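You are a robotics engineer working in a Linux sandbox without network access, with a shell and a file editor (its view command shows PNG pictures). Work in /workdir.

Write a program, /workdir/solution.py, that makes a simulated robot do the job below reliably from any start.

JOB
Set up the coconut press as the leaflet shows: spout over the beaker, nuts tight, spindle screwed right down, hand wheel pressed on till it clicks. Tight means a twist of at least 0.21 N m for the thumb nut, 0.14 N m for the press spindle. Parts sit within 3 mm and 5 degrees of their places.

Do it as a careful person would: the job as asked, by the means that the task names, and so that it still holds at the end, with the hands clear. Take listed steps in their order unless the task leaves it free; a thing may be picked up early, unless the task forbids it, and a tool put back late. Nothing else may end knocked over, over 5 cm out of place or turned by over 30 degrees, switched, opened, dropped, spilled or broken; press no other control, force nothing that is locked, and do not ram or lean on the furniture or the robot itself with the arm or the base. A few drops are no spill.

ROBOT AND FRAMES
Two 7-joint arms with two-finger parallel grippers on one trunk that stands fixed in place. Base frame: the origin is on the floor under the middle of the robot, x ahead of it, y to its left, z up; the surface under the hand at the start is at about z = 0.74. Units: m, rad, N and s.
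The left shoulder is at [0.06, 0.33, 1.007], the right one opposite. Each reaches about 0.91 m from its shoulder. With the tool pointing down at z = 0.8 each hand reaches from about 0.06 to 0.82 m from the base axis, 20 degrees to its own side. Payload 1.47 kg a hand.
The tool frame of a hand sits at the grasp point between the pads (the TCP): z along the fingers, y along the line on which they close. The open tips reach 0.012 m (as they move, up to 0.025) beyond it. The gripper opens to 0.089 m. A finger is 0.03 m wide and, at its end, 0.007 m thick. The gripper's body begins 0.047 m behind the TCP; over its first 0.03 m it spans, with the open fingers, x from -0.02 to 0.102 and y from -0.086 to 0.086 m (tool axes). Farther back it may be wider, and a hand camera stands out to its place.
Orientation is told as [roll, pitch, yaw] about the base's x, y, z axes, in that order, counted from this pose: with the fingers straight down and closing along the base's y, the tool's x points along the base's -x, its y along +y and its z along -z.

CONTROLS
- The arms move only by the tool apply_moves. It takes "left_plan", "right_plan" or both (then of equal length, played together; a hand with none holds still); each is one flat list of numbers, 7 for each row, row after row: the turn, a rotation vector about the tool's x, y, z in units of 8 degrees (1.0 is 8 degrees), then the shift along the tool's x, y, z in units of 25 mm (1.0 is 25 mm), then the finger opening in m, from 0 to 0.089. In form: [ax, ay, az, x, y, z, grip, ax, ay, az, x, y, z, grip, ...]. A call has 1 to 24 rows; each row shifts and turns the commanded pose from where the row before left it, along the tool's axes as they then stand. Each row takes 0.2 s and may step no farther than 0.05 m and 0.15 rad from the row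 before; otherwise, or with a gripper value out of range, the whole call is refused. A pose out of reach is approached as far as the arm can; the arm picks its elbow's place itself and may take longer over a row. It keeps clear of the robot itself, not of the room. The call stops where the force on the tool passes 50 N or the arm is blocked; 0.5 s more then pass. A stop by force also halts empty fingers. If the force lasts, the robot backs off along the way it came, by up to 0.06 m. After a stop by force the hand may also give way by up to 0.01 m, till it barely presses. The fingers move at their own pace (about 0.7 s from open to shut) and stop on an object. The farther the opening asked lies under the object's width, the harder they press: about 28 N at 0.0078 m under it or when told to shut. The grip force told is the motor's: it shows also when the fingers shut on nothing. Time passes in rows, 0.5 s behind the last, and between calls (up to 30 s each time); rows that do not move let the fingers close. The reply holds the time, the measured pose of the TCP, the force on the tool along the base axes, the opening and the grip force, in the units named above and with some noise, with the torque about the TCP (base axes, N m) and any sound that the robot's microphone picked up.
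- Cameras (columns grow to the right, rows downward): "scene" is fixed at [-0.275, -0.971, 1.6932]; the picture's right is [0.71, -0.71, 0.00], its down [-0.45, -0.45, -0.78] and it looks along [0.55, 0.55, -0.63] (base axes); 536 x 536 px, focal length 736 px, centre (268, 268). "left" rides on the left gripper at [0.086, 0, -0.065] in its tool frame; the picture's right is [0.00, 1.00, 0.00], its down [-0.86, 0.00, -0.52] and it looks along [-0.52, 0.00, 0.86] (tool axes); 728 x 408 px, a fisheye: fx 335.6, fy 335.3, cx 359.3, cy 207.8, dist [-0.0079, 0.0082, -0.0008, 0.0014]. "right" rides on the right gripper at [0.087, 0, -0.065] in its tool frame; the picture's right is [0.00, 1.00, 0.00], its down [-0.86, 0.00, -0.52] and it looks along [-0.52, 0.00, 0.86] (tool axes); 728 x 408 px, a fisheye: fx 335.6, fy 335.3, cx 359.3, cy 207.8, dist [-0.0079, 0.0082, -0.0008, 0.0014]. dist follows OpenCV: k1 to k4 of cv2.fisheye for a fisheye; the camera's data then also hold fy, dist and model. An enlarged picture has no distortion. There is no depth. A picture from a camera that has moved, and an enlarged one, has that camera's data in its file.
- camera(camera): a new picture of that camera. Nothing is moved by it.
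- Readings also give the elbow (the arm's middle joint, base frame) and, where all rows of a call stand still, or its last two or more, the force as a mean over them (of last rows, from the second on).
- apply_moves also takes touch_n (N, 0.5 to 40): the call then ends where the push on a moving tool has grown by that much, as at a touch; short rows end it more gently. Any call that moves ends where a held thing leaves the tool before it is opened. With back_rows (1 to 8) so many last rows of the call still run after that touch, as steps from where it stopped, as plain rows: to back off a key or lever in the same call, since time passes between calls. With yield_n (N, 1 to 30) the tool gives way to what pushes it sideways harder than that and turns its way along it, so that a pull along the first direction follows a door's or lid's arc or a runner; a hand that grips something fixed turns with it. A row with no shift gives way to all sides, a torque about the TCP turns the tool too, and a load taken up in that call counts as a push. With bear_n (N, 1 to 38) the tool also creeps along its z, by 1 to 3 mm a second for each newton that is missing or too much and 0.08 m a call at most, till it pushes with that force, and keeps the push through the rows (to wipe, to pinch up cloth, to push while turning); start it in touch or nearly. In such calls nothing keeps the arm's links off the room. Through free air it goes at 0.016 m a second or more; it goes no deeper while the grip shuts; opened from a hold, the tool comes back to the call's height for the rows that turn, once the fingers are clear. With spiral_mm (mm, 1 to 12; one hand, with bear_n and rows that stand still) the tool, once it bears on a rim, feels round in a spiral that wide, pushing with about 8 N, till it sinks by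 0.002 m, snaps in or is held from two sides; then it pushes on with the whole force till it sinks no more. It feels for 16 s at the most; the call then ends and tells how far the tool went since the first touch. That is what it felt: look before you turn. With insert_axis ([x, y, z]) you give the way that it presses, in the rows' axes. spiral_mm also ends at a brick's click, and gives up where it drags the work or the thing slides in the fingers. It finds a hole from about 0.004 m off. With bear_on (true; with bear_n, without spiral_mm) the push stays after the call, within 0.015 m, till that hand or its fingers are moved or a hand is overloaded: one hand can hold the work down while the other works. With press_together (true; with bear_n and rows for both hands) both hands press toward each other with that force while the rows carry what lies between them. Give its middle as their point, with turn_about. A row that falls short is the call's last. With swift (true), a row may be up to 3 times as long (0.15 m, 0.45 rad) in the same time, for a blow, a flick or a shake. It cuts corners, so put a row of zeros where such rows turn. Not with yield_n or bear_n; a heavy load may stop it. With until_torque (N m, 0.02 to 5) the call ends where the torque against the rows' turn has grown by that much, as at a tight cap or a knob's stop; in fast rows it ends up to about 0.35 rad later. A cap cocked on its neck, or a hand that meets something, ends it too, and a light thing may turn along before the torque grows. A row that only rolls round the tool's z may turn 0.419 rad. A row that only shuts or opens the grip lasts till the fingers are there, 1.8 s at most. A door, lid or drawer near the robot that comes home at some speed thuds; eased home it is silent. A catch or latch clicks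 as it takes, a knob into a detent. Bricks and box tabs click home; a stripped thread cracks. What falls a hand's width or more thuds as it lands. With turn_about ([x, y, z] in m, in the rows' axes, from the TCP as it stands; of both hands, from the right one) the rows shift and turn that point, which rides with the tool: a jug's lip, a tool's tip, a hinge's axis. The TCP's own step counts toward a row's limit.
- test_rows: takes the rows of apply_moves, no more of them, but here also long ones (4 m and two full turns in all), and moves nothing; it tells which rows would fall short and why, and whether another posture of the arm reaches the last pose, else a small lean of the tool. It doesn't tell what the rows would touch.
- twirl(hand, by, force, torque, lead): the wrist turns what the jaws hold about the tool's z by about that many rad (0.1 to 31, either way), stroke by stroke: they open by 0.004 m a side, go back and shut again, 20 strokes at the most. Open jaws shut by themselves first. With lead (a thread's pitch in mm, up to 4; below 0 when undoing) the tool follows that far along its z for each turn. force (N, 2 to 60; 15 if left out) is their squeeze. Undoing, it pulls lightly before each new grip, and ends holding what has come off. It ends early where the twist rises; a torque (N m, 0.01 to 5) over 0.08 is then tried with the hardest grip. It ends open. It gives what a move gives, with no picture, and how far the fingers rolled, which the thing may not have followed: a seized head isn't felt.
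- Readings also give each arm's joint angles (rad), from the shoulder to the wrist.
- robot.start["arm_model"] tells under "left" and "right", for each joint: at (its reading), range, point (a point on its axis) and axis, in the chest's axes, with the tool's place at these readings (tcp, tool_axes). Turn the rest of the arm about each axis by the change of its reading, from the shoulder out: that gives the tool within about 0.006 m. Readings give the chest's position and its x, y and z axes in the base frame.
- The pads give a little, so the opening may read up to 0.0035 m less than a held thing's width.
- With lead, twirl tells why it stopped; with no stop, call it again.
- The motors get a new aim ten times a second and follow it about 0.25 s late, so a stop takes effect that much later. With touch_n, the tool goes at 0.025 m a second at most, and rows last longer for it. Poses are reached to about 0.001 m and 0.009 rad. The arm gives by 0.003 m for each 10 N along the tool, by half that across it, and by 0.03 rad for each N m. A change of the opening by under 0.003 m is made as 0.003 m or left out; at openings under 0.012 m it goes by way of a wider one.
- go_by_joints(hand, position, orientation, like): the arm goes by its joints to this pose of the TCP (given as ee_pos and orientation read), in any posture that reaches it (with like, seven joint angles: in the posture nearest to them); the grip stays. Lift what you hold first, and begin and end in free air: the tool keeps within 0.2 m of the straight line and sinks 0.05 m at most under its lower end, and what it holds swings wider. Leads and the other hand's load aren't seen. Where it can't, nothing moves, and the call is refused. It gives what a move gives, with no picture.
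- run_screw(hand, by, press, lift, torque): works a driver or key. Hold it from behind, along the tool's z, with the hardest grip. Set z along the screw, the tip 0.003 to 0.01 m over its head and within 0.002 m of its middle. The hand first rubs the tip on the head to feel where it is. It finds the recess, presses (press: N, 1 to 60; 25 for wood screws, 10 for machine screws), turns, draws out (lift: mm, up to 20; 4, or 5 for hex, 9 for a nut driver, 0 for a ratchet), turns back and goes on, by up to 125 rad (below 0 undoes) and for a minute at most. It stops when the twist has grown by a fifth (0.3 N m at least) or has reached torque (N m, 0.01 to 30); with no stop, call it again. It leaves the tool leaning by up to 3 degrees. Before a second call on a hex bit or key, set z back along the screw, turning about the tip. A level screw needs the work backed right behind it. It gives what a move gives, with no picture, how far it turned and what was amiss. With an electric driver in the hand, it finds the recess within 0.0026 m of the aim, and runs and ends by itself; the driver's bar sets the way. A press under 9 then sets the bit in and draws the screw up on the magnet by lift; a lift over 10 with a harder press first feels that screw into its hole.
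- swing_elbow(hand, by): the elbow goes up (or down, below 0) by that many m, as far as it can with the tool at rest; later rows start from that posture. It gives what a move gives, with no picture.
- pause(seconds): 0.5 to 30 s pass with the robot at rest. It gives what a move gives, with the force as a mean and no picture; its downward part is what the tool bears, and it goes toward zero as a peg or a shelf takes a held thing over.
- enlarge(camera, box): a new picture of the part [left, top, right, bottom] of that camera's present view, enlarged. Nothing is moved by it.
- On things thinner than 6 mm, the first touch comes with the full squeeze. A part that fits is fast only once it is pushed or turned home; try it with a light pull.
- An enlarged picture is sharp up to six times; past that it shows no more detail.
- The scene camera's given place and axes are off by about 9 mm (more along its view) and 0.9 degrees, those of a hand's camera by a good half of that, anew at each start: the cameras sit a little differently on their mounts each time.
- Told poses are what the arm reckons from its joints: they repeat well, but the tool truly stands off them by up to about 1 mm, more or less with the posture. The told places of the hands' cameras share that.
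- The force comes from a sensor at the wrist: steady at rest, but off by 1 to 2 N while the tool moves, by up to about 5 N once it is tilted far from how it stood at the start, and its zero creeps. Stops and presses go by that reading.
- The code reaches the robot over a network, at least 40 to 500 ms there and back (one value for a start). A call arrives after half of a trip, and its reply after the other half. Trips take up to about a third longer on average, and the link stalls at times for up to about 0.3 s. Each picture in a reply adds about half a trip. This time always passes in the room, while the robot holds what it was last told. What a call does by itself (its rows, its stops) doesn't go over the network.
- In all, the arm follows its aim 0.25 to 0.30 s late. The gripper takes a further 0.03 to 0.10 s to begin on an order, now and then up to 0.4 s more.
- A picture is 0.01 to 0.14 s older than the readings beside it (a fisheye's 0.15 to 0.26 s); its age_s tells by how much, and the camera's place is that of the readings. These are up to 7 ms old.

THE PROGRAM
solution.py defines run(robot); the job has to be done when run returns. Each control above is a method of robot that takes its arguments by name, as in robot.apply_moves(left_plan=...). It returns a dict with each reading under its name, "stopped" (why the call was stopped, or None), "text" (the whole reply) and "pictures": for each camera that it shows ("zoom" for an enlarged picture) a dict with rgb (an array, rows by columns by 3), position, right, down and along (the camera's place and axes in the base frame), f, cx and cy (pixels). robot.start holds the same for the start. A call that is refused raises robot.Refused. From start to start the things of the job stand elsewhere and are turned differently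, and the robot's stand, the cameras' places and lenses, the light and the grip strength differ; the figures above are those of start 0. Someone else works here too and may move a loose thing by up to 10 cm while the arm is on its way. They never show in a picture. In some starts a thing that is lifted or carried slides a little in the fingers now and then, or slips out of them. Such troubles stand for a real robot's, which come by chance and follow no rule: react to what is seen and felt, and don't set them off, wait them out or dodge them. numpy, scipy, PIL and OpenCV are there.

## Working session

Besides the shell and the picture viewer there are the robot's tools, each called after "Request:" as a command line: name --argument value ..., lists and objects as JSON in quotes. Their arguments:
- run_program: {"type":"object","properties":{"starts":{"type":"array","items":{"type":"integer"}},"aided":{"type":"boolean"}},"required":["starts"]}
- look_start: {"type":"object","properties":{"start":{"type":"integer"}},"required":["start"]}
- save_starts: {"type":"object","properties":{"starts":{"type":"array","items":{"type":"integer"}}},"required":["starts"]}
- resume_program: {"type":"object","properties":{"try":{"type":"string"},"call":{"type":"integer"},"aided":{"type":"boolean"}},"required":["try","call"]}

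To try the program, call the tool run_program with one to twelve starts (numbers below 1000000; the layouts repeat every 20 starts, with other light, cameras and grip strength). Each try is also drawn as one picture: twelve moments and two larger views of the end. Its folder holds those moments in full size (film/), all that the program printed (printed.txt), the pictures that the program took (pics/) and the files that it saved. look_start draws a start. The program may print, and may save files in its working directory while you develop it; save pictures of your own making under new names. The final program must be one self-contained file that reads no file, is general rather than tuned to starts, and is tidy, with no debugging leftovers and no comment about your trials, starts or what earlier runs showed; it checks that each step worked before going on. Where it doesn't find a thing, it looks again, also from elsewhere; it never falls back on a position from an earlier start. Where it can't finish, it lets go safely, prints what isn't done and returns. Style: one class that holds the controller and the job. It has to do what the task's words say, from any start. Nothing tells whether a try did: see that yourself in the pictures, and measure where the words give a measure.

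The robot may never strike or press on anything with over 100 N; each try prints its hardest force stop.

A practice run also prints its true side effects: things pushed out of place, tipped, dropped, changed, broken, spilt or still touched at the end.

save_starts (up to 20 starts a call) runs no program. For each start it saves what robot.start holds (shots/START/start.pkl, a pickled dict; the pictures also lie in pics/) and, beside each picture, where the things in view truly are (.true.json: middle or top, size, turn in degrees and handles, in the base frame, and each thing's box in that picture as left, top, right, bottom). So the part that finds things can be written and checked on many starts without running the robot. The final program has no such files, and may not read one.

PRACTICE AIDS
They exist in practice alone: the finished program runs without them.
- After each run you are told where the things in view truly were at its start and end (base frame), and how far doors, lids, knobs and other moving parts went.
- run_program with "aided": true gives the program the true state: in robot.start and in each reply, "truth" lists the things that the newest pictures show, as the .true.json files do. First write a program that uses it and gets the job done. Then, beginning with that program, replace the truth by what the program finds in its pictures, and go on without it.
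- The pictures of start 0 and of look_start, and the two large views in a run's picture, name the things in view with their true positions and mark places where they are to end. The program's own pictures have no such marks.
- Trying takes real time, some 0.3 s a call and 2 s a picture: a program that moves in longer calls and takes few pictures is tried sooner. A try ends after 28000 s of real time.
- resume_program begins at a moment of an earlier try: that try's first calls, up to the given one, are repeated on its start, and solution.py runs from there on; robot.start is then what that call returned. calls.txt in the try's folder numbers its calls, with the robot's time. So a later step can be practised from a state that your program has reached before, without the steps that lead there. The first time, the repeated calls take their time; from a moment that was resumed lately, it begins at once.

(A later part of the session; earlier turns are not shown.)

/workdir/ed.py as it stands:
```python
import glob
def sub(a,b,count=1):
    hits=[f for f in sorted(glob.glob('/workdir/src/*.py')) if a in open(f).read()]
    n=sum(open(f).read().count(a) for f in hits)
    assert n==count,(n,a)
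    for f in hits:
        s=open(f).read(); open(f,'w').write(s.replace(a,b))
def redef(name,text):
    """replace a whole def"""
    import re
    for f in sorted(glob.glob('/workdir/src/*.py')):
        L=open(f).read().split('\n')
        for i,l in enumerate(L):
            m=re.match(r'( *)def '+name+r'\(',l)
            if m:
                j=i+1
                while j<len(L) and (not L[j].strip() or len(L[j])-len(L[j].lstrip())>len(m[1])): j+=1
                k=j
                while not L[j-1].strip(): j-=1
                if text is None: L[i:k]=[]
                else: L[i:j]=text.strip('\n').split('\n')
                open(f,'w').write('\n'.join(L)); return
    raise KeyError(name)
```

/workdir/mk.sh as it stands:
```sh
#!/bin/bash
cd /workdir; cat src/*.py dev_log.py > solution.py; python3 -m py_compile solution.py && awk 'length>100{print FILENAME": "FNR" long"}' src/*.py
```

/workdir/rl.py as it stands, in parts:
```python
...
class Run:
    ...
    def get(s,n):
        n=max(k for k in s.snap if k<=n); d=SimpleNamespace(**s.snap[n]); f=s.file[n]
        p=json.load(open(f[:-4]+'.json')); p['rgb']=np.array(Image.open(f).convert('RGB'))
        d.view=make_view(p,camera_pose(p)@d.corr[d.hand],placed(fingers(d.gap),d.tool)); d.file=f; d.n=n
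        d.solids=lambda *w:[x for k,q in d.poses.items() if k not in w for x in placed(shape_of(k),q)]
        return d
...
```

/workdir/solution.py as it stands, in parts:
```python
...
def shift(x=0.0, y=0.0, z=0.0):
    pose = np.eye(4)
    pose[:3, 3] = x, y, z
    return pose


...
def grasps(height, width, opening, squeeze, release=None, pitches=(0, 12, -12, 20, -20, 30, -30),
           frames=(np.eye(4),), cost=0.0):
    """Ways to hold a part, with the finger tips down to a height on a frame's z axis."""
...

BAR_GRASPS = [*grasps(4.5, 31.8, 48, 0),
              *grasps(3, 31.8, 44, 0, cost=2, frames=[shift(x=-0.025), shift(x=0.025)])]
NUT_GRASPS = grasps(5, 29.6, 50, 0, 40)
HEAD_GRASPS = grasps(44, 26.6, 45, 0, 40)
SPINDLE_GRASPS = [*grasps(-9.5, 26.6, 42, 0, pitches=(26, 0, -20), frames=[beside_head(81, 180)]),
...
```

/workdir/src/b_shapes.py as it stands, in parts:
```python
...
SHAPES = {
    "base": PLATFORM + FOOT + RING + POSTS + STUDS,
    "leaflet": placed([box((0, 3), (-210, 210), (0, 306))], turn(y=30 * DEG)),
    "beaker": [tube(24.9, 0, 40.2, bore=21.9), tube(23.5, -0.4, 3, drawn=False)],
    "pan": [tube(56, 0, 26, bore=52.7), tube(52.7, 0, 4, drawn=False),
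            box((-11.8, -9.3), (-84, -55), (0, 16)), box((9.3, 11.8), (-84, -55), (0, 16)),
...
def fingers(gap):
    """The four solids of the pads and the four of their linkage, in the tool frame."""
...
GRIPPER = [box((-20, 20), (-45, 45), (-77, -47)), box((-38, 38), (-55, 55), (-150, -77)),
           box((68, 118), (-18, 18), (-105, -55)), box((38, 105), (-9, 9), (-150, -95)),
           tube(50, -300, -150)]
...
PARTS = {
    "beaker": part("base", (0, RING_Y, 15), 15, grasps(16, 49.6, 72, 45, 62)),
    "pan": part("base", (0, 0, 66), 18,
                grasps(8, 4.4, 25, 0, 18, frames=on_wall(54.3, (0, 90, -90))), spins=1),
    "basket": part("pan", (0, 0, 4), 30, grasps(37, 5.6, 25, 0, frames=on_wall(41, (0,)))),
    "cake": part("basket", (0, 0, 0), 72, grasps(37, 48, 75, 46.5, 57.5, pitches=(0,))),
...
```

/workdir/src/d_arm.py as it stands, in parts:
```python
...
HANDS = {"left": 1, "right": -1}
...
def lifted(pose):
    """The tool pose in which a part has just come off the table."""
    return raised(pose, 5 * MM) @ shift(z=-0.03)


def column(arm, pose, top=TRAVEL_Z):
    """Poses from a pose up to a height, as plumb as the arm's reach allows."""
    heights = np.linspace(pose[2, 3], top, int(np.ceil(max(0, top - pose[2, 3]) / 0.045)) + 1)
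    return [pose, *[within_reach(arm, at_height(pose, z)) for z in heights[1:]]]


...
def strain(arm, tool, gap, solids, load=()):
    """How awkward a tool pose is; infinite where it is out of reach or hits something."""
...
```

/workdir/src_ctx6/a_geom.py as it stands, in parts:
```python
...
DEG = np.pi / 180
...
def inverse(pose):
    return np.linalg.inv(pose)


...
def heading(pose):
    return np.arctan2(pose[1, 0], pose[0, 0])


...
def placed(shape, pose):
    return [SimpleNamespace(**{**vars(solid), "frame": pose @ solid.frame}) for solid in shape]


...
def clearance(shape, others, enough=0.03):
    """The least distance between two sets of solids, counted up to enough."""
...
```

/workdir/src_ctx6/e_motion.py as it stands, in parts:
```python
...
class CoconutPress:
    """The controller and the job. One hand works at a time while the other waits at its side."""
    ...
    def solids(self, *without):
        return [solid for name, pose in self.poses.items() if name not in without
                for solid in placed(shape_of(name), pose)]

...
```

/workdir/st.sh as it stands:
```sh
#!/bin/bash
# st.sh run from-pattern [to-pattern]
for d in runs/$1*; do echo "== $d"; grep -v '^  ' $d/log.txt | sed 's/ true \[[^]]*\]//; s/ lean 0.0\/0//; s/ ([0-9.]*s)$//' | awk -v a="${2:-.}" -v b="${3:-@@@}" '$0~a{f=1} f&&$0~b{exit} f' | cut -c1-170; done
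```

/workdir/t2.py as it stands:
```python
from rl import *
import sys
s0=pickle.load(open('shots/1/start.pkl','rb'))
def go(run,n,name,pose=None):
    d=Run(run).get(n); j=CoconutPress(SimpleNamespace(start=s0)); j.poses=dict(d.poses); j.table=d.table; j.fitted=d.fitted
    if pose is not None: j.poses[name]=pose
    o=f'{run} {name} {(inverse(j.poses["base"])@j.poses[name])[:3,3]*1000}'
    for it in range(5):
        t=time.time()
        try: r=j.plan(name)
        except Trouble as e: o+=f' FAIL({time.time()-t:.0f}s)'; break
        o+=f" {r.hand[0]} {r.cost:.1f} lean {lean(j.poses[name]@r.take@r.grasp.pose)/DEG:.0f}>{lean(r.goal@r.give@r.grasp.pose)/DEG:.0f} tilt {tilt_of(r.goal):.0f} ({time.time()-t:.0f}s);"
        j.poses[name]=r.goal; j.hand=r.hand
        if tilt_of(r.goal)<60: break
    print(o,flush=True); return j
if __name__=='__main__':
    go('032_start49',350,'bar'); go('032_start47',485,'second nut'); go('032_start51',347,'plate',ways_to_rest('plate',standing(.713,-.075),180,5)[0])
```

```bash
cd /workdir && cat > t3.py <<'E'
from t2 import *
d=Run('032_start49').get(350); j=CoconutPress(SimpleNamespace(start=s0)); j.poses=dict(d.poses); j.table=d.table; j.fitted=d.fitted
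name='bar'; src=j.poses[name]; S=j.solids(name)
for i,g in enumerate(PARTS[name].grasps):
    for sp in PARTS[name].spins:
        tool=src@sp@g.pose; pads, body = placed(fingers(g.opening)[:4], tool), placed(fingers(g.opening)[4:] + GRIPPER, tool)
        print(i,round(heading(sp)/DEG),[round(strain(j.arms[h],tool,g.opening,S),1) for h in HANDS],[round(strain(j.arms[h],tool,g.opening,[]),1) for h in HANDS], round(clearance(pads,S)*1000), round(clearance(body,S)*1000),[round(clearance(placed(SHAPES['bar'],t@inverse(g.pose)),S)*1000) for t in column(j.arms['left'],lifted(tool))],[round(strain(j.arms['left'],t,g.opening,S),1) for t in column(j.arms['left'],lifted(tool))])
E
python3 t3.py | sed 's/np.float64//g' | head -24
```

```text
0 0 [inf, inf] [(0.4), inf] 6 -3 [25, 30, 30, 30, 30, 30] [(1.0), (0.5), (0.3), (0.3), (0.3), (0.3)]
0 180 [inf, inf] [(0.4), (0.4)] 6 -3 [25, 30, 30, 30, 30, 30] [(1.0), (0.4), (0.3), (0.2), (0.2), (0.2)]
1 0 [inf, inf] [(0.4), inf] 4 -1 [25, 30, 30, 30, 30, 30] [(0.9), (0.4), (0.3), (0.3), (0.3), (0.3)]
1 180 [inf, inf] [(0.5), inf] 4 -4 [25, 30, 30, 30, 30, 30] [inf, inf, (0.3), (0.3), (0.3), (0.3)]
2 0 [inf, inf] [(0.5), inf] 4 -4 [25, 30, 30, 30, 30, 30] [inf, inf, (0.3), (0.3), (0.3), (0.3)]
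2 180 [inf, inf] [(0.3), (0.2)] 4 -1 [25, 30, 30, 30, 30, 30] [(0.8), (0.3), (0.2), (0.2), (0.2), (0.2)]
3 0 [inf, inf] [(0.3), inf] 3 0 [25, 30, 30, 30, 30, 30] [(0.8), (0.4), (0.3), (0.3), (0.3), (0.3)]
3 180 [inf, inf] [(0.4), inf] 3 -3 [25, 30, 30, 30, 30, 30] [inf, inf, (0.6), (0.3), (0.3), (0.3)]
4 0 [inf, inf] [(0.4), inf] 3 -3 [25, 30, 30, 30, 30, 30] [inf, inf, (0.6), (0.3), (0.3), (0.3)]
4 180 [inf, inf] [(0.3), (0.2)] 3 0 [25, 30, 30, 30, 30, 30] [(0.7), (0.3), (0.2), (0.2), (0.2), (0.2)]
5 0 [inf, inf] [(0.4), inf] 3 -1 [25, 30, 30, 30, 30, 30] [(1.4), (0.3), (0.3), (0.3), (0.3), (0.3)]
5 180 [inf, inf] [(0.4), inf] 3 -3 [24, 30, 30, 30, 30, 30] [inf, inf, (2.0), (0.3), (0.3), (0.3)]
6 0 [inf, inf] [(0.3), inf] 3 -3 [24, 30, 30, 30, 30, 30] [inf, inf, (1.9), (0.3), (0.3), (0.3)]
6 180 [inf, inf] [(0.2), (0.2)] 3 -1 [25, 30, 30, 30, 30, 30] [(1.3), (0.2), (0.2), (0.2), (0.2), (0.2)]
7 0 [inf, inf] [(0.4), inf] 4 1 [25, 30, 30, 30, 30, 30] [(1.0), (0.4), (0.3), (0.3), (0.3), (0.3)]
7 180 [inf, inf] [(0.4), (0.4)] 4 -2 [25, 30, 30, 30, 30, 30] [inf, inf, (0.6), (0.3), (0.3), (0.3)]
8 0 [inf, inf] [(0.5), inf] 4 -2 [25, 30, 30, 30, 30, 30] [inf, inf, (0.6), (0.3), (0.3), (0.3)]
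8 180 [inf, inf] [(0.4), (0.3)] 4 1 [25, 30, 30, 30, 30, 30] [(0.9), (0.4), (0.3), (0.2), (0.2), (0.2)]
9 0 [inf, inf] [(0.4), inf] 2 -2 [25, 30, 30, 30, 30, 30] [(0.7), (0.3), (0.3), (0.3), (0.3), (0.3)]
9 180 [inf, inf] [(0.5), inf] 2 -2 [25, 30, 30, 30, 30, 30] [inf, inf, (2.0), (0.3), (0.3), (0.3)]
10 0 [inf, inf] [(0.4), inf] 2 -3 [25, 30, 30, 30, 30, 30] [(1.4), (0.5), (0.3), (0.3), (0.3), (0.3)]
10 180 [inf, inf] [(0.5), inf] 2 -1 [25, 30, 30, 30, 30, 30] [(1.5), (0.5), (0.3), (0.3), (0.2), (0.2)]
11 0 [inf, inf] [(0.5), inf] 2 -1 [25, 30, 30, 30, 30, 30] [(1.5), (0.5), (0.3), (0.3), (0.3), (0.3)]
11 180 [inf, inf] [(0.3), (0.2)] 2 -3 [25, 30, 30, 30, 30, 30] [(1.3), (0.5), (0.3), (0.2), (0.2), (0.2)]
```

```bash
cd /workdir && cat > e1.py <<'E'
from ed import *
sub('''BAR_GRASPS = [*grasps(4.5, 31.8, 48, 0),
              *grasps(3, 31.8, 44, 0, cost=2, frames=[shift(x=-0.025), shift(x=0.025)])]
''','''BAR_GRASPS = [*grasps(4.5, 31.8, 48, 0),
              *grasps(3, 31.8, 44, 0, cost=2, frames=[shift(x=-0.025), shift(x=0.025)]),
              *grasps(3, 31.8, 40, 0, cost=8, frames=[shift(x=-0.05), shift(x=0.05)])]
''')
E
python3 e1.py; python3 -c "
from t2 import *
go('032_start49',350,'bar')"; ./mk.sh; grep -c "test drop" solution.py
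```

```text
032_start49 bar [-88.2808 -88.0205  14.    ] FAIL(11s)
0
```

Request:
run_program --starts '[100,101,102,103,105,107,109,110,111,113,115,119]' --aided true

```text
start 100: the program ran to its end; ended at 1395 s after 648 calls; force stops 0; side effects: none; picture: runs/033_start100/film.png
truly, at the start (base frame, m): coconut press base middle [0.378, -0.11, 0.838], turned -42.0 degrees; milk beaker middle [0.292, 0.132, 0.76], turned -101.0 degrees; spout pan middle [0.455, 0.108, 0.753], turned -96.0 degrees; press basket middle [0.547, 0.294, 0.771], turned 39.0 degrees; grated coconut cake middle [0.375, 0.289, 0.768], turned -73.0 degrees; pressing plate middle [0.295, -0.317, 0.759], turned 149.0 degrees; cross bar middle [0.575, -0.464, 0.75], turned 68.0 degrees; thumb nut middle [0.313, -0.442, 0.748], turned 169.0 degrees; thumb nut middle [0.407, -0.4, 0.748], turned 8.0 degrees; press spindle middle [0.421, -0.33, 0.756], turned -33.0 degrees; hand wheel middle [0.457, -0.57, 0.756], turned 25.0 degrees; leaflet middle [0.727, -0.06, 0.873], turned -86.0 degrees; coconut dish middle [0.375, 0.289, 0.745], turned -73.0 degrees; spindle holder middle [0.431, -0.303, 0.755], turned -100.0 degrees
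truly, at the end (base frame, m): coconut press base middle [0.379, -0.11, 0.838], turned -42.0 degrees; milk beaker middle [0.337, -0.157, 0.775], turned -114.0 degrees; spout pan middle [0.39, -0.098, 0.819], turned -42.0 degrees; press basket middle [0.401, -0.087, 0.841], turned 56.0 degrees; grated coconut cake middle [0.401, -0.087, 0.834], turned -164.0 degrees; pressing plate middle [0.402, -0.087, 0.877], turned -118.0 degrees; cross bar middle [0.4, -0.087, 0.912], turned -42.0 degrees; thumb nut middle [0.46, -0.142, 0.926], turned -143.0 degrees; thumb nut middle [0.339, -0.032, 0.926], turned 12.0 degrees; press spindle middle [0.4, -0.087, 0.933], turned -53.0 degrees; hand wheel middle [0.4, -0.087, 0.973], turned 87.0 degrees; spindle holder middle [0.431, -0.303, 0.755], turned -100.0 degrees; coconut dish middle [0.375, 0.289, 0.745], turned -73.0 degrees
The press is set up.

start 101: the program ran to its end; ended at 1212 s after 581 calls; force stops 0; side effects: none; picture: runs/033_start101/film.png
truly, at the start (base frame, m): coconut press base middle [0.497, 0.034, 0.838], turned -84.0 degrees; milk beaker middle [0.295, 0.129, 0.76], turned 32.0 degrees; spout pan middle [0.477, 0.237, 0.753], turned -70.0 degrees; press basket middle [0.525, 0.417, 0.771], turned -145.0 degrees; grated coconut cake middle [0.326, 0.392, 0.768], turned -93.0 degrees; pressing plate middle [0.302, -0.145, 0.759], turned 150.0 degrees; cross bar middle [0.548, -0.291, 0.75], turned 60.0 degrees; thumb nut middle [0.332, -0.252, 0.748], turned -173.0 degrees; thumb nut middle [0.307, -0.437, 0.748], turned 38.0 degrees; press spindle middle [0.33, -0.021, 0.752], turned -116.0 degrees; hand wheel middle [0.394, -0.33, 0.756], turned -144.0 degrees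; spindle holder middle [0.425, -0.21, 0.755], turned -90.0 degrees; coconut dish middle [0.326, 0.392, 0.745], turned -93.0 degrees
truly, at the end (base frame, m): coconut press base middle [0.497, 0.034, 0.838], turned -84.0 degrees; milk beaker middle [0.435, 0.027, 0.775], turned -21.0 degrees; spout pan middle [0.514, 0.035, 0.819], turned -84.0 degrees; press basket middle [0.529, 0.036, 0.841], turned -154.0 degrees; grated coconut cake middle [0.528, 0.035, 0.834], turned -142.0 degrees; pressing plate middle [0.529, 0.036, 0.877], turned 171.0 degrees; cross bar middle [0.528, 0.037, 0.912], turned 96.0 degrees; thumb nut middle [0.52, 0.118, 0.926], turned 119.0 degrees; thumb nut middle [0.537, -0.045, 0.926], turned 46.0 degrees; press spindle middle [0.528, 0.037, 0.933], turned -140.0 degrees; hand wheel middle [0.528, 0.037, 0.973], turned -108.0 degrees; coconut dish middle [0.327, 0.393, 0.745], turned -93.0 degrees
The press is set up.

start 102: the program ran to its end; ended at 1193 s after 593 calls; force stops 0; side effects: none; picture: runs/033_start102/film.png
truly, at the start (base frame, m): coconut press base middle [0.401, 0.006, 0.838], turned 104.0 degrees; milk beaker middle [0.331, 0.232, 0.76], turned -166.0 degrees; spout pan middle [0.505, 0.271, 0.753], turned -18.0 degrees; press basket middle [0.485, 0.445, 0.771], turned -172.0 degrees; grated coconut cake middle [0.339, 0.358, 0.768], turned -83.0 degrees; pressing plate middle [0.34, -0.312, 0.759], turned -170.0 degrees; cross bar middle [0.567, -0.134, 0.75], turned 93.0 degrees; thumb nut middle [0.248, -0.192, 0.748], turned -66.0 degrees; thumb nut middle [0.303, -0.446, 0.748], turned 24.0 degrees; press spindle middle [0.482, -0.205, 0.752], turned -76.0 degrees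; hand wheel middle [0.454, -0.4, 0.756], turned -32.0 degrees; spindle holder middle [0.425, -0.21, 0.755], turned -90.0 degrees; leaflet middle [0.728, 0.021, 0.873], turned -83.0 degrees; coconut dish middle [0.339, 0.358, 0.745], turned -83.0 degrees
truly, at the end (base frame, m): coconut press base middle [0.401, 0.006, 0.838], turned 104.0 degrees; milk beaker middle [0.462, 0.021, 0.775], turned -122.0 degrees; spout pan middle [0.385, 0.002, 0.819], turned 104.0 degrees; press basket middle [0.371, -0.001, 0.841], turned 171.0 degrees; pressing plate middle [0.37, -0.001, 0.877], turned -109.0 degrees; cross bar middle [0.371, -0.001, 0.912], turned 104.0 degrees; thumb nut middle [0.351, 0.078, 0.926], turned -35.0 degrees; thumb nut middle [0.39, -0.081, 0.926], turned 86.0 degrees; press spindle middle [0.371, -0.001, 0.933], turned 48.0 degrees; hand wheel middle [0.371, -0.001, 0.973], turned 26.0 degrees; coconut dish middle [0.339, 0.358, 0.745], turned -83.0 degrees
The press is set up.

start 103: the simulator could not run this start; take another

start 105: the simulator could not run this start; take another

start 107: the program ran to its end; ended at 1099 s after 564 calls; force stops 0; side effects: none; picture: runs/033_start107/film.png
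truly, at the start (base frame, m): coconut press base middle [0.493, 0.111, 0.838], turned 3.0 degrees; milk beaker middle [0.339, 0.258, 0.76], turned 111.0 degrees; spout pan middle [0.484, 0.31, 0.753], turned -70.0 degrees; press basket middle [0.502, 0.535, 0.771], turned -83.0 degrees; grated coconut cake middle [0.303, 0.426, 0.768], turned -86.0 degrees; pressing plate middle [0.284, 0.163, 0.759], turned -4.0 degrees; cross bar middle [0.54, -0.251, 0.75], turned 98.0 degrees; thumb nut middle [0.304, -0.244, 0.748], turned -87.0 degrees; thumb nut middle [0.333, -0.295, 0.748], turned 88.0 degrees; press spindle middle [0.319, -0.096, 0.752], turned -31.0 degrees; hand wheel middle [0.441, -0.27, 0.756], turned 127.0 degrees; spindle holder middle [0.425, -0.16, 0.755], turned -90.0 degrees
truly, at the end (base frame, m): coconut press base middle [0.493, 0.111, 0.838], turned 3.0 degrees; milk beaker middle [0.496, 0.048, 0.775], turned 24.0 degrees; spout pan middle [0.493, 0.128, 0.819], turned 3.0 degrees; press basket middle [0.492, 0.143, 0.841], turned -168.0 degrees; grated coconut cake middle [0.492, 0.143, 0.834], turned -145.0 degrees; pressing plate middle [0.492, 0.143, 0.877], turned -1.0 degrees; cross bar middle [0.491, 0.142, 0.912], turned 3.0 degrees; thumb nut middle [0.573, 0.147, 0.926], turned 173.0 degrees; thumb nut middle [0.409, 0.138, 0.926], turned 63.0 degrees; press spindle middle [0.491, 0.142, 0.933], turned -52.0 degrees; hand wheel middle [0.491, 0.142, 0.973], turned 40.0 degrees; coconut dish middle [0.303, 0.426, 0.745], turned -86.0 degrees
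The press is set up.

start 109: the program ran to its end; ended at 1155 s after 592 calls; force stops 0; side effects: press cake broken; picture: runs/033_start109/film.png
truly, at the start (base frame, m): coconut press base middle [0.406, 0.087, 0.838], turned 87.0 degrees; milk beaker middle [0.366, 0.258, 0.76], turned -14.0 degrees; spout pan middle [0.584, 0.323, 0.753], turned -98.0 degrees; press basket middle [0.757, 0.391, 0.771], turned 138.0 degrees; grated coconut cake middle [0.435, 0.491, 0.768], turned -63.0 degrees; pressing plate middle [0.597, 0.084, 0.759], turned 141.0 degrees; cross bar middle [0.582, -0.282, 0.75], turned -81.0 degrees; thumb nut middle [0.465, -0.176, 0.748], turned -109.0 degrees; thumb nut middle [0.369, -0.253, 0.748], turned 151.0 degrees; press spindle middle [0.386, -0.095, 0.752], turned 107.0 degrees; hand wheel middle [0.474, -0.312, 0.756], turned -149.0 degrees; spindle holder middle [0.525, -0.11, 0.755], turned -90.0 degrees; coconut dish middle [0.435, 0.491, 0.745], turned -63.0 degrees
truly, at the end (base frame, m): coconut press base middle [0.406, 0.087, 0.838], turned 87.0 degrees; milk beaker middle [0.469, 0.084, 0.775], turned -62.0 degrees; spout pan middle [0.389, 0.087, 0.819], turned 87.0 degrees; press basket middle [0.375, 0.087, 0.841], turned 61.0 degrees; pressing plate middle [0.376, 0.087, 0.877], turned 123.0 degrees; cross bar middle [0.374, 0.089, 0.912], turned 87.0 degrees; thumb nut middle [0.379, 0.17, 0.926], turned -82.0 degrees; thumb nut middle [0.37, 0.007, 0.926], turned 166.0 degrees; press spindle middle [0.374, 0.089, 0.933], turned -41.0 degrees; hand wheel middle [0.374, 0.089, 0.973], turned -92.0 degrees; coconut dish middle [0.435, 0.491, 0.745], turned -63.0 degrees
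The press is set up.

start 110: the program ran to its end; ended at 1432 s after 659 calls; force stops 0; side effects: none; picture: runs/033_start110/film.png
truly, at the start (base frame, m): coconut press base middle [0.545, 0.026, 0.838], turned -13.0 degrees; milk beaker middle [0.555, 0.194, 0.76], turned 169.0 degrees; spout pan middle [0.595, 0.333, 0.753], turned -169.0 degrees; press basket middle [0.439, 0.537, 0.771], turned -113.0 degrees; grated coconut cake middle [0.418, 0.387, 0.768], turned -99.0 degrees; pressing plate middle [0.333, 0.09, 0.759], turned -69.0 degrees; cross bar middle [0.634, -0.359, 0.75], turned -5.0 degrees; thumb nut middle [0.371, -0.304, 0.748], turned 57.0 degrees; thumb nut middle [0.458, -0.272, 0.748], turned 125.0 degrees; press spindle middle [0.381, -0.145, 0.752], turned 125.0 degrees; hand wheel middle [0.643, -0.271, 0.756], turned 84.0 degrees; spindle holder middle [0.525, -0.16, 0.755], turned -90.0 degrees; coconut dish middle [0.418, 0.387, 0.745], turned -99.0 degrees; leaflet middle [0.8, 0.135, 0.873], turned -88.0 degrees
truly, at the end (base frame, m): coconut press base middle [0.545, 0.026, 0.838], turned -13.0 degrees; milk beaker middle [0.53, -0.035, 0.775], turned 5.0 degrees; spout pan middle [0.55, 0.042, 0.819], turned -13.0 degrees; press basket middle [0.554, 0.057, 0.841], turned 130.0 degrees; pressing plate middle [0.554, 0.056, 0.877], turned -98.0 degrees; cross bar middle [0.553, 0.057, 0.912], turned -13.0 degrees; thumb nut middle [0.472, 0.075, 0.926], turned 34.0 degrees; thumb nut middle [0.632, 0.038, 0.926], turned -97.0 degrees; press spindle middle [0.553, 0.057, 0.933], turned -67.0 degrees; hand wheel middle [0.553, 0.057, 0.973], turned 116.0 degrees; coconut dish middle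 [0.418, 0.387, 0.745], turned -99.0 degrees
Trouble with the second nut: the second nut is not where it was.
The press is set up.

start 111: the program ran to its end; ended at 1423 s after 671 calls; force stops 0; side effects: none; picture: runs/033_start111/film.png
truly, at the start (base frame, m): coconut press base middle [0.546, -0.001, 0.838], turned -95.0 degrees; milk beaker middle [0.393, 0.074, 0.76], turned -172.0 degrees; spout pan middle [0.616, 0.211, 0.753], turned -59.0 degrees; press basket middle [0.639, 0.361, 0.771], turned -86.0 degrees; grated coconut cake middle [0.406, 0.387, 0.768], turned -110.0 degrees; pressing plate middle [0.656, -0.248, 0.759], turned -109.0 degrees; cross bar middle [0.577, -0.146, 0.75], turned 177.0 degrees; thumb nut middle [0.386, -0.2, 0.748], turned -4.0 degrees; thumb nut middle [0.377, -0.354, 0.748], turned 174.0 degrees; press spindle middle [0.432, -0.301, 0.752], turned 109.0 degrees; hand wheel middle [0.53, -0.332, 0.756], turned 133.0 degrees; spindle holder middle [0.525, -0.21, 0.755], turned -90.0 degrees; coconut dish middle [0.406, 0.387, 0.745], turned -110.0 degrees
truly, at the end (base frame, m): coconut press base middle [0.546, -0.001, 0.838], turned -95.0 degrees; milk beaker middle [0.484, 0.004, 0.775], turned 138.0 degrees; spout pan middle [0.563, -0.002, 0.819], turned -95.0 degrees; press basket middle [0.578, -0.004, 0.841], turned 133.0 degrees; pressing plate middle [0.578, -0.004, 0.877], turned -85.0 degrees; cross bar middle [0.577, -0.003, 0.912], turned 85.0 degrees; thumb nut middle [0.57, -0.085, 0.926], turned 52.0 degrees; thumb nut middle [0.584, 0.078, 0.926], turned -25.0 degrees; press spindle middle [0.577, -0.003, 0.933], turned 151.0 degrees; hand wheel middle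 [0.577, -0.003, 0.973], turned 173.0 degrees; coconut dish middle [0.406, 0.387, 0.745], turned -110.0 degrees
Trouble with the bar: the fingers didn't get around the bar.
The press is set up.

start 113: the program ran to its end; ended at 1187 s after 569 calls; force stops 0; side effects: none; picture: runs/033_start113/film.png
truly, at the start (base frame, m): coconut press base middle [0.438, -0.04, 0.838], turned -90.0 degrees; milk beaker middle [0.259, 0.173, 0.76], turned 61.0 degrees; spout pan middle [0.401, 0.157, 0.753], turned 108.0 degrees; press basket middle [0.596, 0.308, 0.771], turned -73.0 degrees; grated coconut cake middle [0.313, 0.329, 0.768], turned -102.0 degrees; pressing plate middle [0.272, -0.167, 0.759], turned 82.0 degrees; cross bar middle [0.558, -0.376, 0.75], turned -147.0 degrees; thumb nut middle [0.296, -0.296, 0.748], turned -80.0 degrees; thumb nut middle [0.294, -0.359, 0.748], turned -28.0 degrees; press spindle middle [0.403, -0.181, 0.752], turned 66.0 degrees; hand wheel middle [0.379, -0.471, 0.756], turned 60.0 degrees; spindle holder middle [0.439, -0.252, 0.755], turned -93.0 degrees; leaflet middle [0.751, -0.006, 0.873], turned -94.0 degrees; coconut dish middle [0.313, 0.329, 0.745], turned -102.0 degrees
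truly, at the end (base frame, m): coconut press base middle [0.438, -0.04, 0.838], turned -90.0 degrees; milk beaker middle [0.377, -0.04, 0.775], turned 106.0 degrees; spout pan middle [0.456, -0.041, 0.819], turned -90.0 degrees; press basket middle [0.471, -0.041, 0.841], turned -89.0 degrees; grated coconut cake middle [0.471, -0.041, 0.834], turned -148.0 degrees; pressing plate middle [0.472, -0.041, 0.877], turned 96.0 degrees; cross bar middle [0.47, -0.041, 0.912], turned -90.0 degrees; thumb nut middle [0.47, 0.042, 0.926], turned -110.0 degrees; thumb nut middle [0.47, -0.122, 0.926], turned 2.0 degrees; press spindle middle [0.47, -0.041, 0.933], turned -28.0 degrees; hand wheel middle [0.47, -0.041, 0.973], turned 121.0 degrees; coconut dish middle [0.313, 0.33, 0.745], turned -102.0 degrees; spindle holder middle [0.439, -0.252, 0.755], turned -93.0 degrees
The press is set up.

start 115: the program ran to its end; ended at 1439 s after 619 calls; force stops 0; side effects: none; picture: runs/033_start115/film.png
truly, at the start (base frame, m): coconut press base middle [0.507, 0.014, 0.838], turned -102.0 degrees; milk beaker middle [0.424, 0.199, 0.76], turned 81.0 degrees; spout pan middle [0.585, 0.255, 0.753], turned -92.0 degrees; press basket middle [0.636, 0.393, 0.771], turned -67.0 degrees; grated coconut cake middle [0.411, 0.324, 0.768], turned -80.0 degrees; pressing plate middle [0.418, -0.177, 0.759], turned 176.0 degrees; cross bar middle [0.754, -0.342, 0.75], turned 21.0 degrees; thumb nut middle [0.355, -0.278, 0.748], turned -99.0 degrees; thumb nut middle [0.354, -0.413, 0.748], turned -149.0 degrees; press spindle middle [0.527, -0.106, 0.752], turned -106.0 degrees; hand wheel middle [0.518, -0.365, 0.756], turned -24.0 degrees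; spindle holder middle [0.556, -0.187, 0.755], turned -74.0 degrees; coconut dish middle [0.411, 0.324, 0.745], turned -80.0 degrees; leaflet middle [0.781, 0.008, 0.873], turned -91.0 degrees
truly, at the end (base frame, m): coconut press base middle [0.507, 0.014, 0.838], turned -102.0 degrees; milk beaker middle [0.447, 0.027, 0.775], turned 83.0 degrees; spout pan middle [0.524, 0.01, 0.819], turned -102.0 degrees; press basket middle [0.538, 0.006, 0.841], turned -109.0 degrees; grated coconut cake middle [0.538, 0.006, 0.834], turned -133.0 degrees; pressing plate middle [0.539, 0.007, 0.877], turned 178.0 degrees; cross bar middle [0.539, 0.008, 0.912], turned 78.0 degrees; thumb nut middle [0.556, 0.087, 0.926], turned 149.0 degrees; thumb nut middle [0.52, -0.073, 0.926], turned -117.0 degrees; press spindle middle [0.539, 0.008, 0.933], turned -85.0 degrees; hand wheel middle [0.539, 0.008, 0.973], turned 9.0 degrees; coconut dish middle [0.411, 0.324, 0.745], turned -80.0 degrees
The press is set up.

start 119: the program ran to its end; ended at 1480 s after 746 calls; force stops 0; side effects: none; picture: runs/033_start119/film.png
truly, at the start (base frame, m): coconut press base middle [0.573, 0.007, 0.838], turned 167.0 degrees; milk beaker middle [0.39, 0.122, 0.76], turned 125.0 degrees; spout pan middle [0.596, 0.221, 0.753], turned 4.0 degrees; press basket middle [0.724, 0.391, 0.771], turned 158.0 degrees; grated coconut cake middle [0.407, 0.272, 0.768], turned -109.0 degrees; pressing plate middle [0.387, -0.193, 0.759], turned -179.0 degrees; cross bar middle [0.68, -0.27, 0.75], turned 106.0 degrees; thumb nut middle [0.42, -0.288, 0.748], turned 65.0 degrees; thumb nut middle [0.385, -0.378, 0.748], turned -106.0 degrees; press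 spindle middle [0.525, -0.161, 0.752], turned -20.0 degrees; hand wheel middle [0.491, -0.385, 0.756], turned -99.0 degrees; coconut dish middle [0.407, 0.272, 0.745], turned -109.0 degrees; spindle holder middle [0.525, -0.21, 0.755], turned -90.0 degrees
truly, at the end (base frame, m): coconut press base middle [0.573, 0.007, 0.838], turned 167.0 degrees; milk beaker middle [0.586, 0.067, 0.775], turned 52.0 degrees; spout pan middle [0.569, -0.01, 0.819], turned 167.0 degrees; press basket middle [0.566, -0.026, 0.841], turned 71.0 degrees; pressing plate middle [0.566, -0.026, 0.877], turned -161.0 degrees; cross bar middle [0.565, -0.025, 0.912], turned 167.0 degrees; thumb nut middle [0.486, -0.006, 0.926], turned 82.0 degrees; thumb nut middle [0.646, -0.042, 0.926], turned 153.0 degrees; press spindle middle [0.565, -0.025, 0.933], turned -146.0 degrees; hand wheel middle [0.565, -0.025, 0.973], turned -67.0 degrees; coconut dish middle [0.407, 0.272, 0.745], turned -109.0 degrees
Trouble with the spindle: the spindle lies where no hand can take it.
The press is set up.
```

```bash
cd /workdir; ./st.sh 033_start109 "place cake" "place bar"; ./st.sh 033_start109 "screw spindle"; ls runs/033_start109; cat runs/033_start109/printed.txt | tail -5
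```

```text
== runs/033_start109
#170 t312/605 > place cake
#170 < plan cake left grasp 0 cost 1.04 take 30 give -150 
#175 < measure cake 0.72 err [0.1 0.1 0. ]
#178 < measure cake 0.61 err [-0.2  0.1  0. ]
#189 < measure_hold cake 0.58 slid [-0.7  0.   0.5] [-0.2 -0.   0. ] err [ 0.1  0.8 -0.1] lean 0.2/1
#189 < measure basket 0.75 err [0.4 0.4 0. ]
#192 < measure_hold cake 0.58 slid [-0.7  0.2  0.9] [-0.3 -0.   0. ] err [ 0.1  0.4 -0.1] lean 0.4/1
#192 < measure basket 0.73 err [0.5 0.2 0. ]
#208 < is_seated cake True off [ 0.7 -1.1  0. ] ['0.54 z70.0 l0.0', '0.55 z69.8 l1.5'] err [-0.8 -0.9  0. ]
#208 t375/714 > place plate
#208 < plan plate left grasp 0 cost 0.51 take -30 give -135 
#213 < measure plate 0.85 err [ 0.2 -0.1  0. ]
#216 < measure plate 0.79 err [ 0.1 -0.4  0. ]
#223 < measure_hold plate 0.77 slid [-0.6  0.2  0.8] [-0. -0. -0.] err [ 0.5  0.3 -0.1] lean 0.1/0
#223 < measure basket 0.69 err [0.5 0.7 0. ]
#226 < measure_hold plate 0.76 slid [-0.6  0.   1.2] [-0. -0. -0.] err [ 0.8  0.5 -0.4] lean 0.1/0
#226 < measure basket 0.68 err [0.7 0.6 0. ]
#228 < sink -1.4
#232 < is_seated plate True off [ 0.4 -0.7  0. ] ['0.88 z118.0 l0.0', '0.88 z117.9 l0.2'] err [ 0.1 -0.1  0. ]
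== runs/033_start109
#502 t960/1836 > screw spindle
#502 < plan_strokes spindle right pitch 0 angle 4.7
#508 < measure spindle 0.64 err [-0.8 -0.6 -0.3]
#511 < measure spindle 0.61 err [-0.9 -0.5 -0.3]
#551 < tighten True
#555 < is_seated spindle True off [ -0.4  -0.2 -20.2] ['0.54 z156.0 l0.0', '0.56 z154.3 l1.6'] err [-0.3 -0.1 -0.5]
#555 t1075/2078 > place wheel
#555 < plan wheel right grasp 0 cost 1.02 take 0 give -30 
#561 < measure wheel 0.63 err [0.4 0.3 0. ]
#564 < measure wheel 0.54 err [0.9 0.4 0. ]
#571 < measure_hold wheel 0.47 slid [ 0.  -0.   0.9] [-0.  1.  0.] err [ 0.2  0.  -0.9] lean 1.1/0
#571 < measure bar 0.76 err [-0.5  0.   0.2]
#574 < measure_hold wheel 0.48 slid [0.  0.2 0.9] [-0.  1. -0.] err [-0.1  0.6 -0.7] lean 0.1/1
#574 < measure bar 0.77 err [-0.4 -0.1  0.2]
#576 < sink 1.1
#580 < is_seated wheel True off [-0.6  0.7  0. ] ['0.52 z216.2 l0.0', '0.59 z218.8 l0.5'] err [-1.   0.6 -1.8]
#580 t1127/2161 > press_home 
#588 t1145/2194 > free_hand 
calls.txt
film
film.png
log.txt
pics
printed.txt
snap.pkl
solution.py
The press is set up.
```

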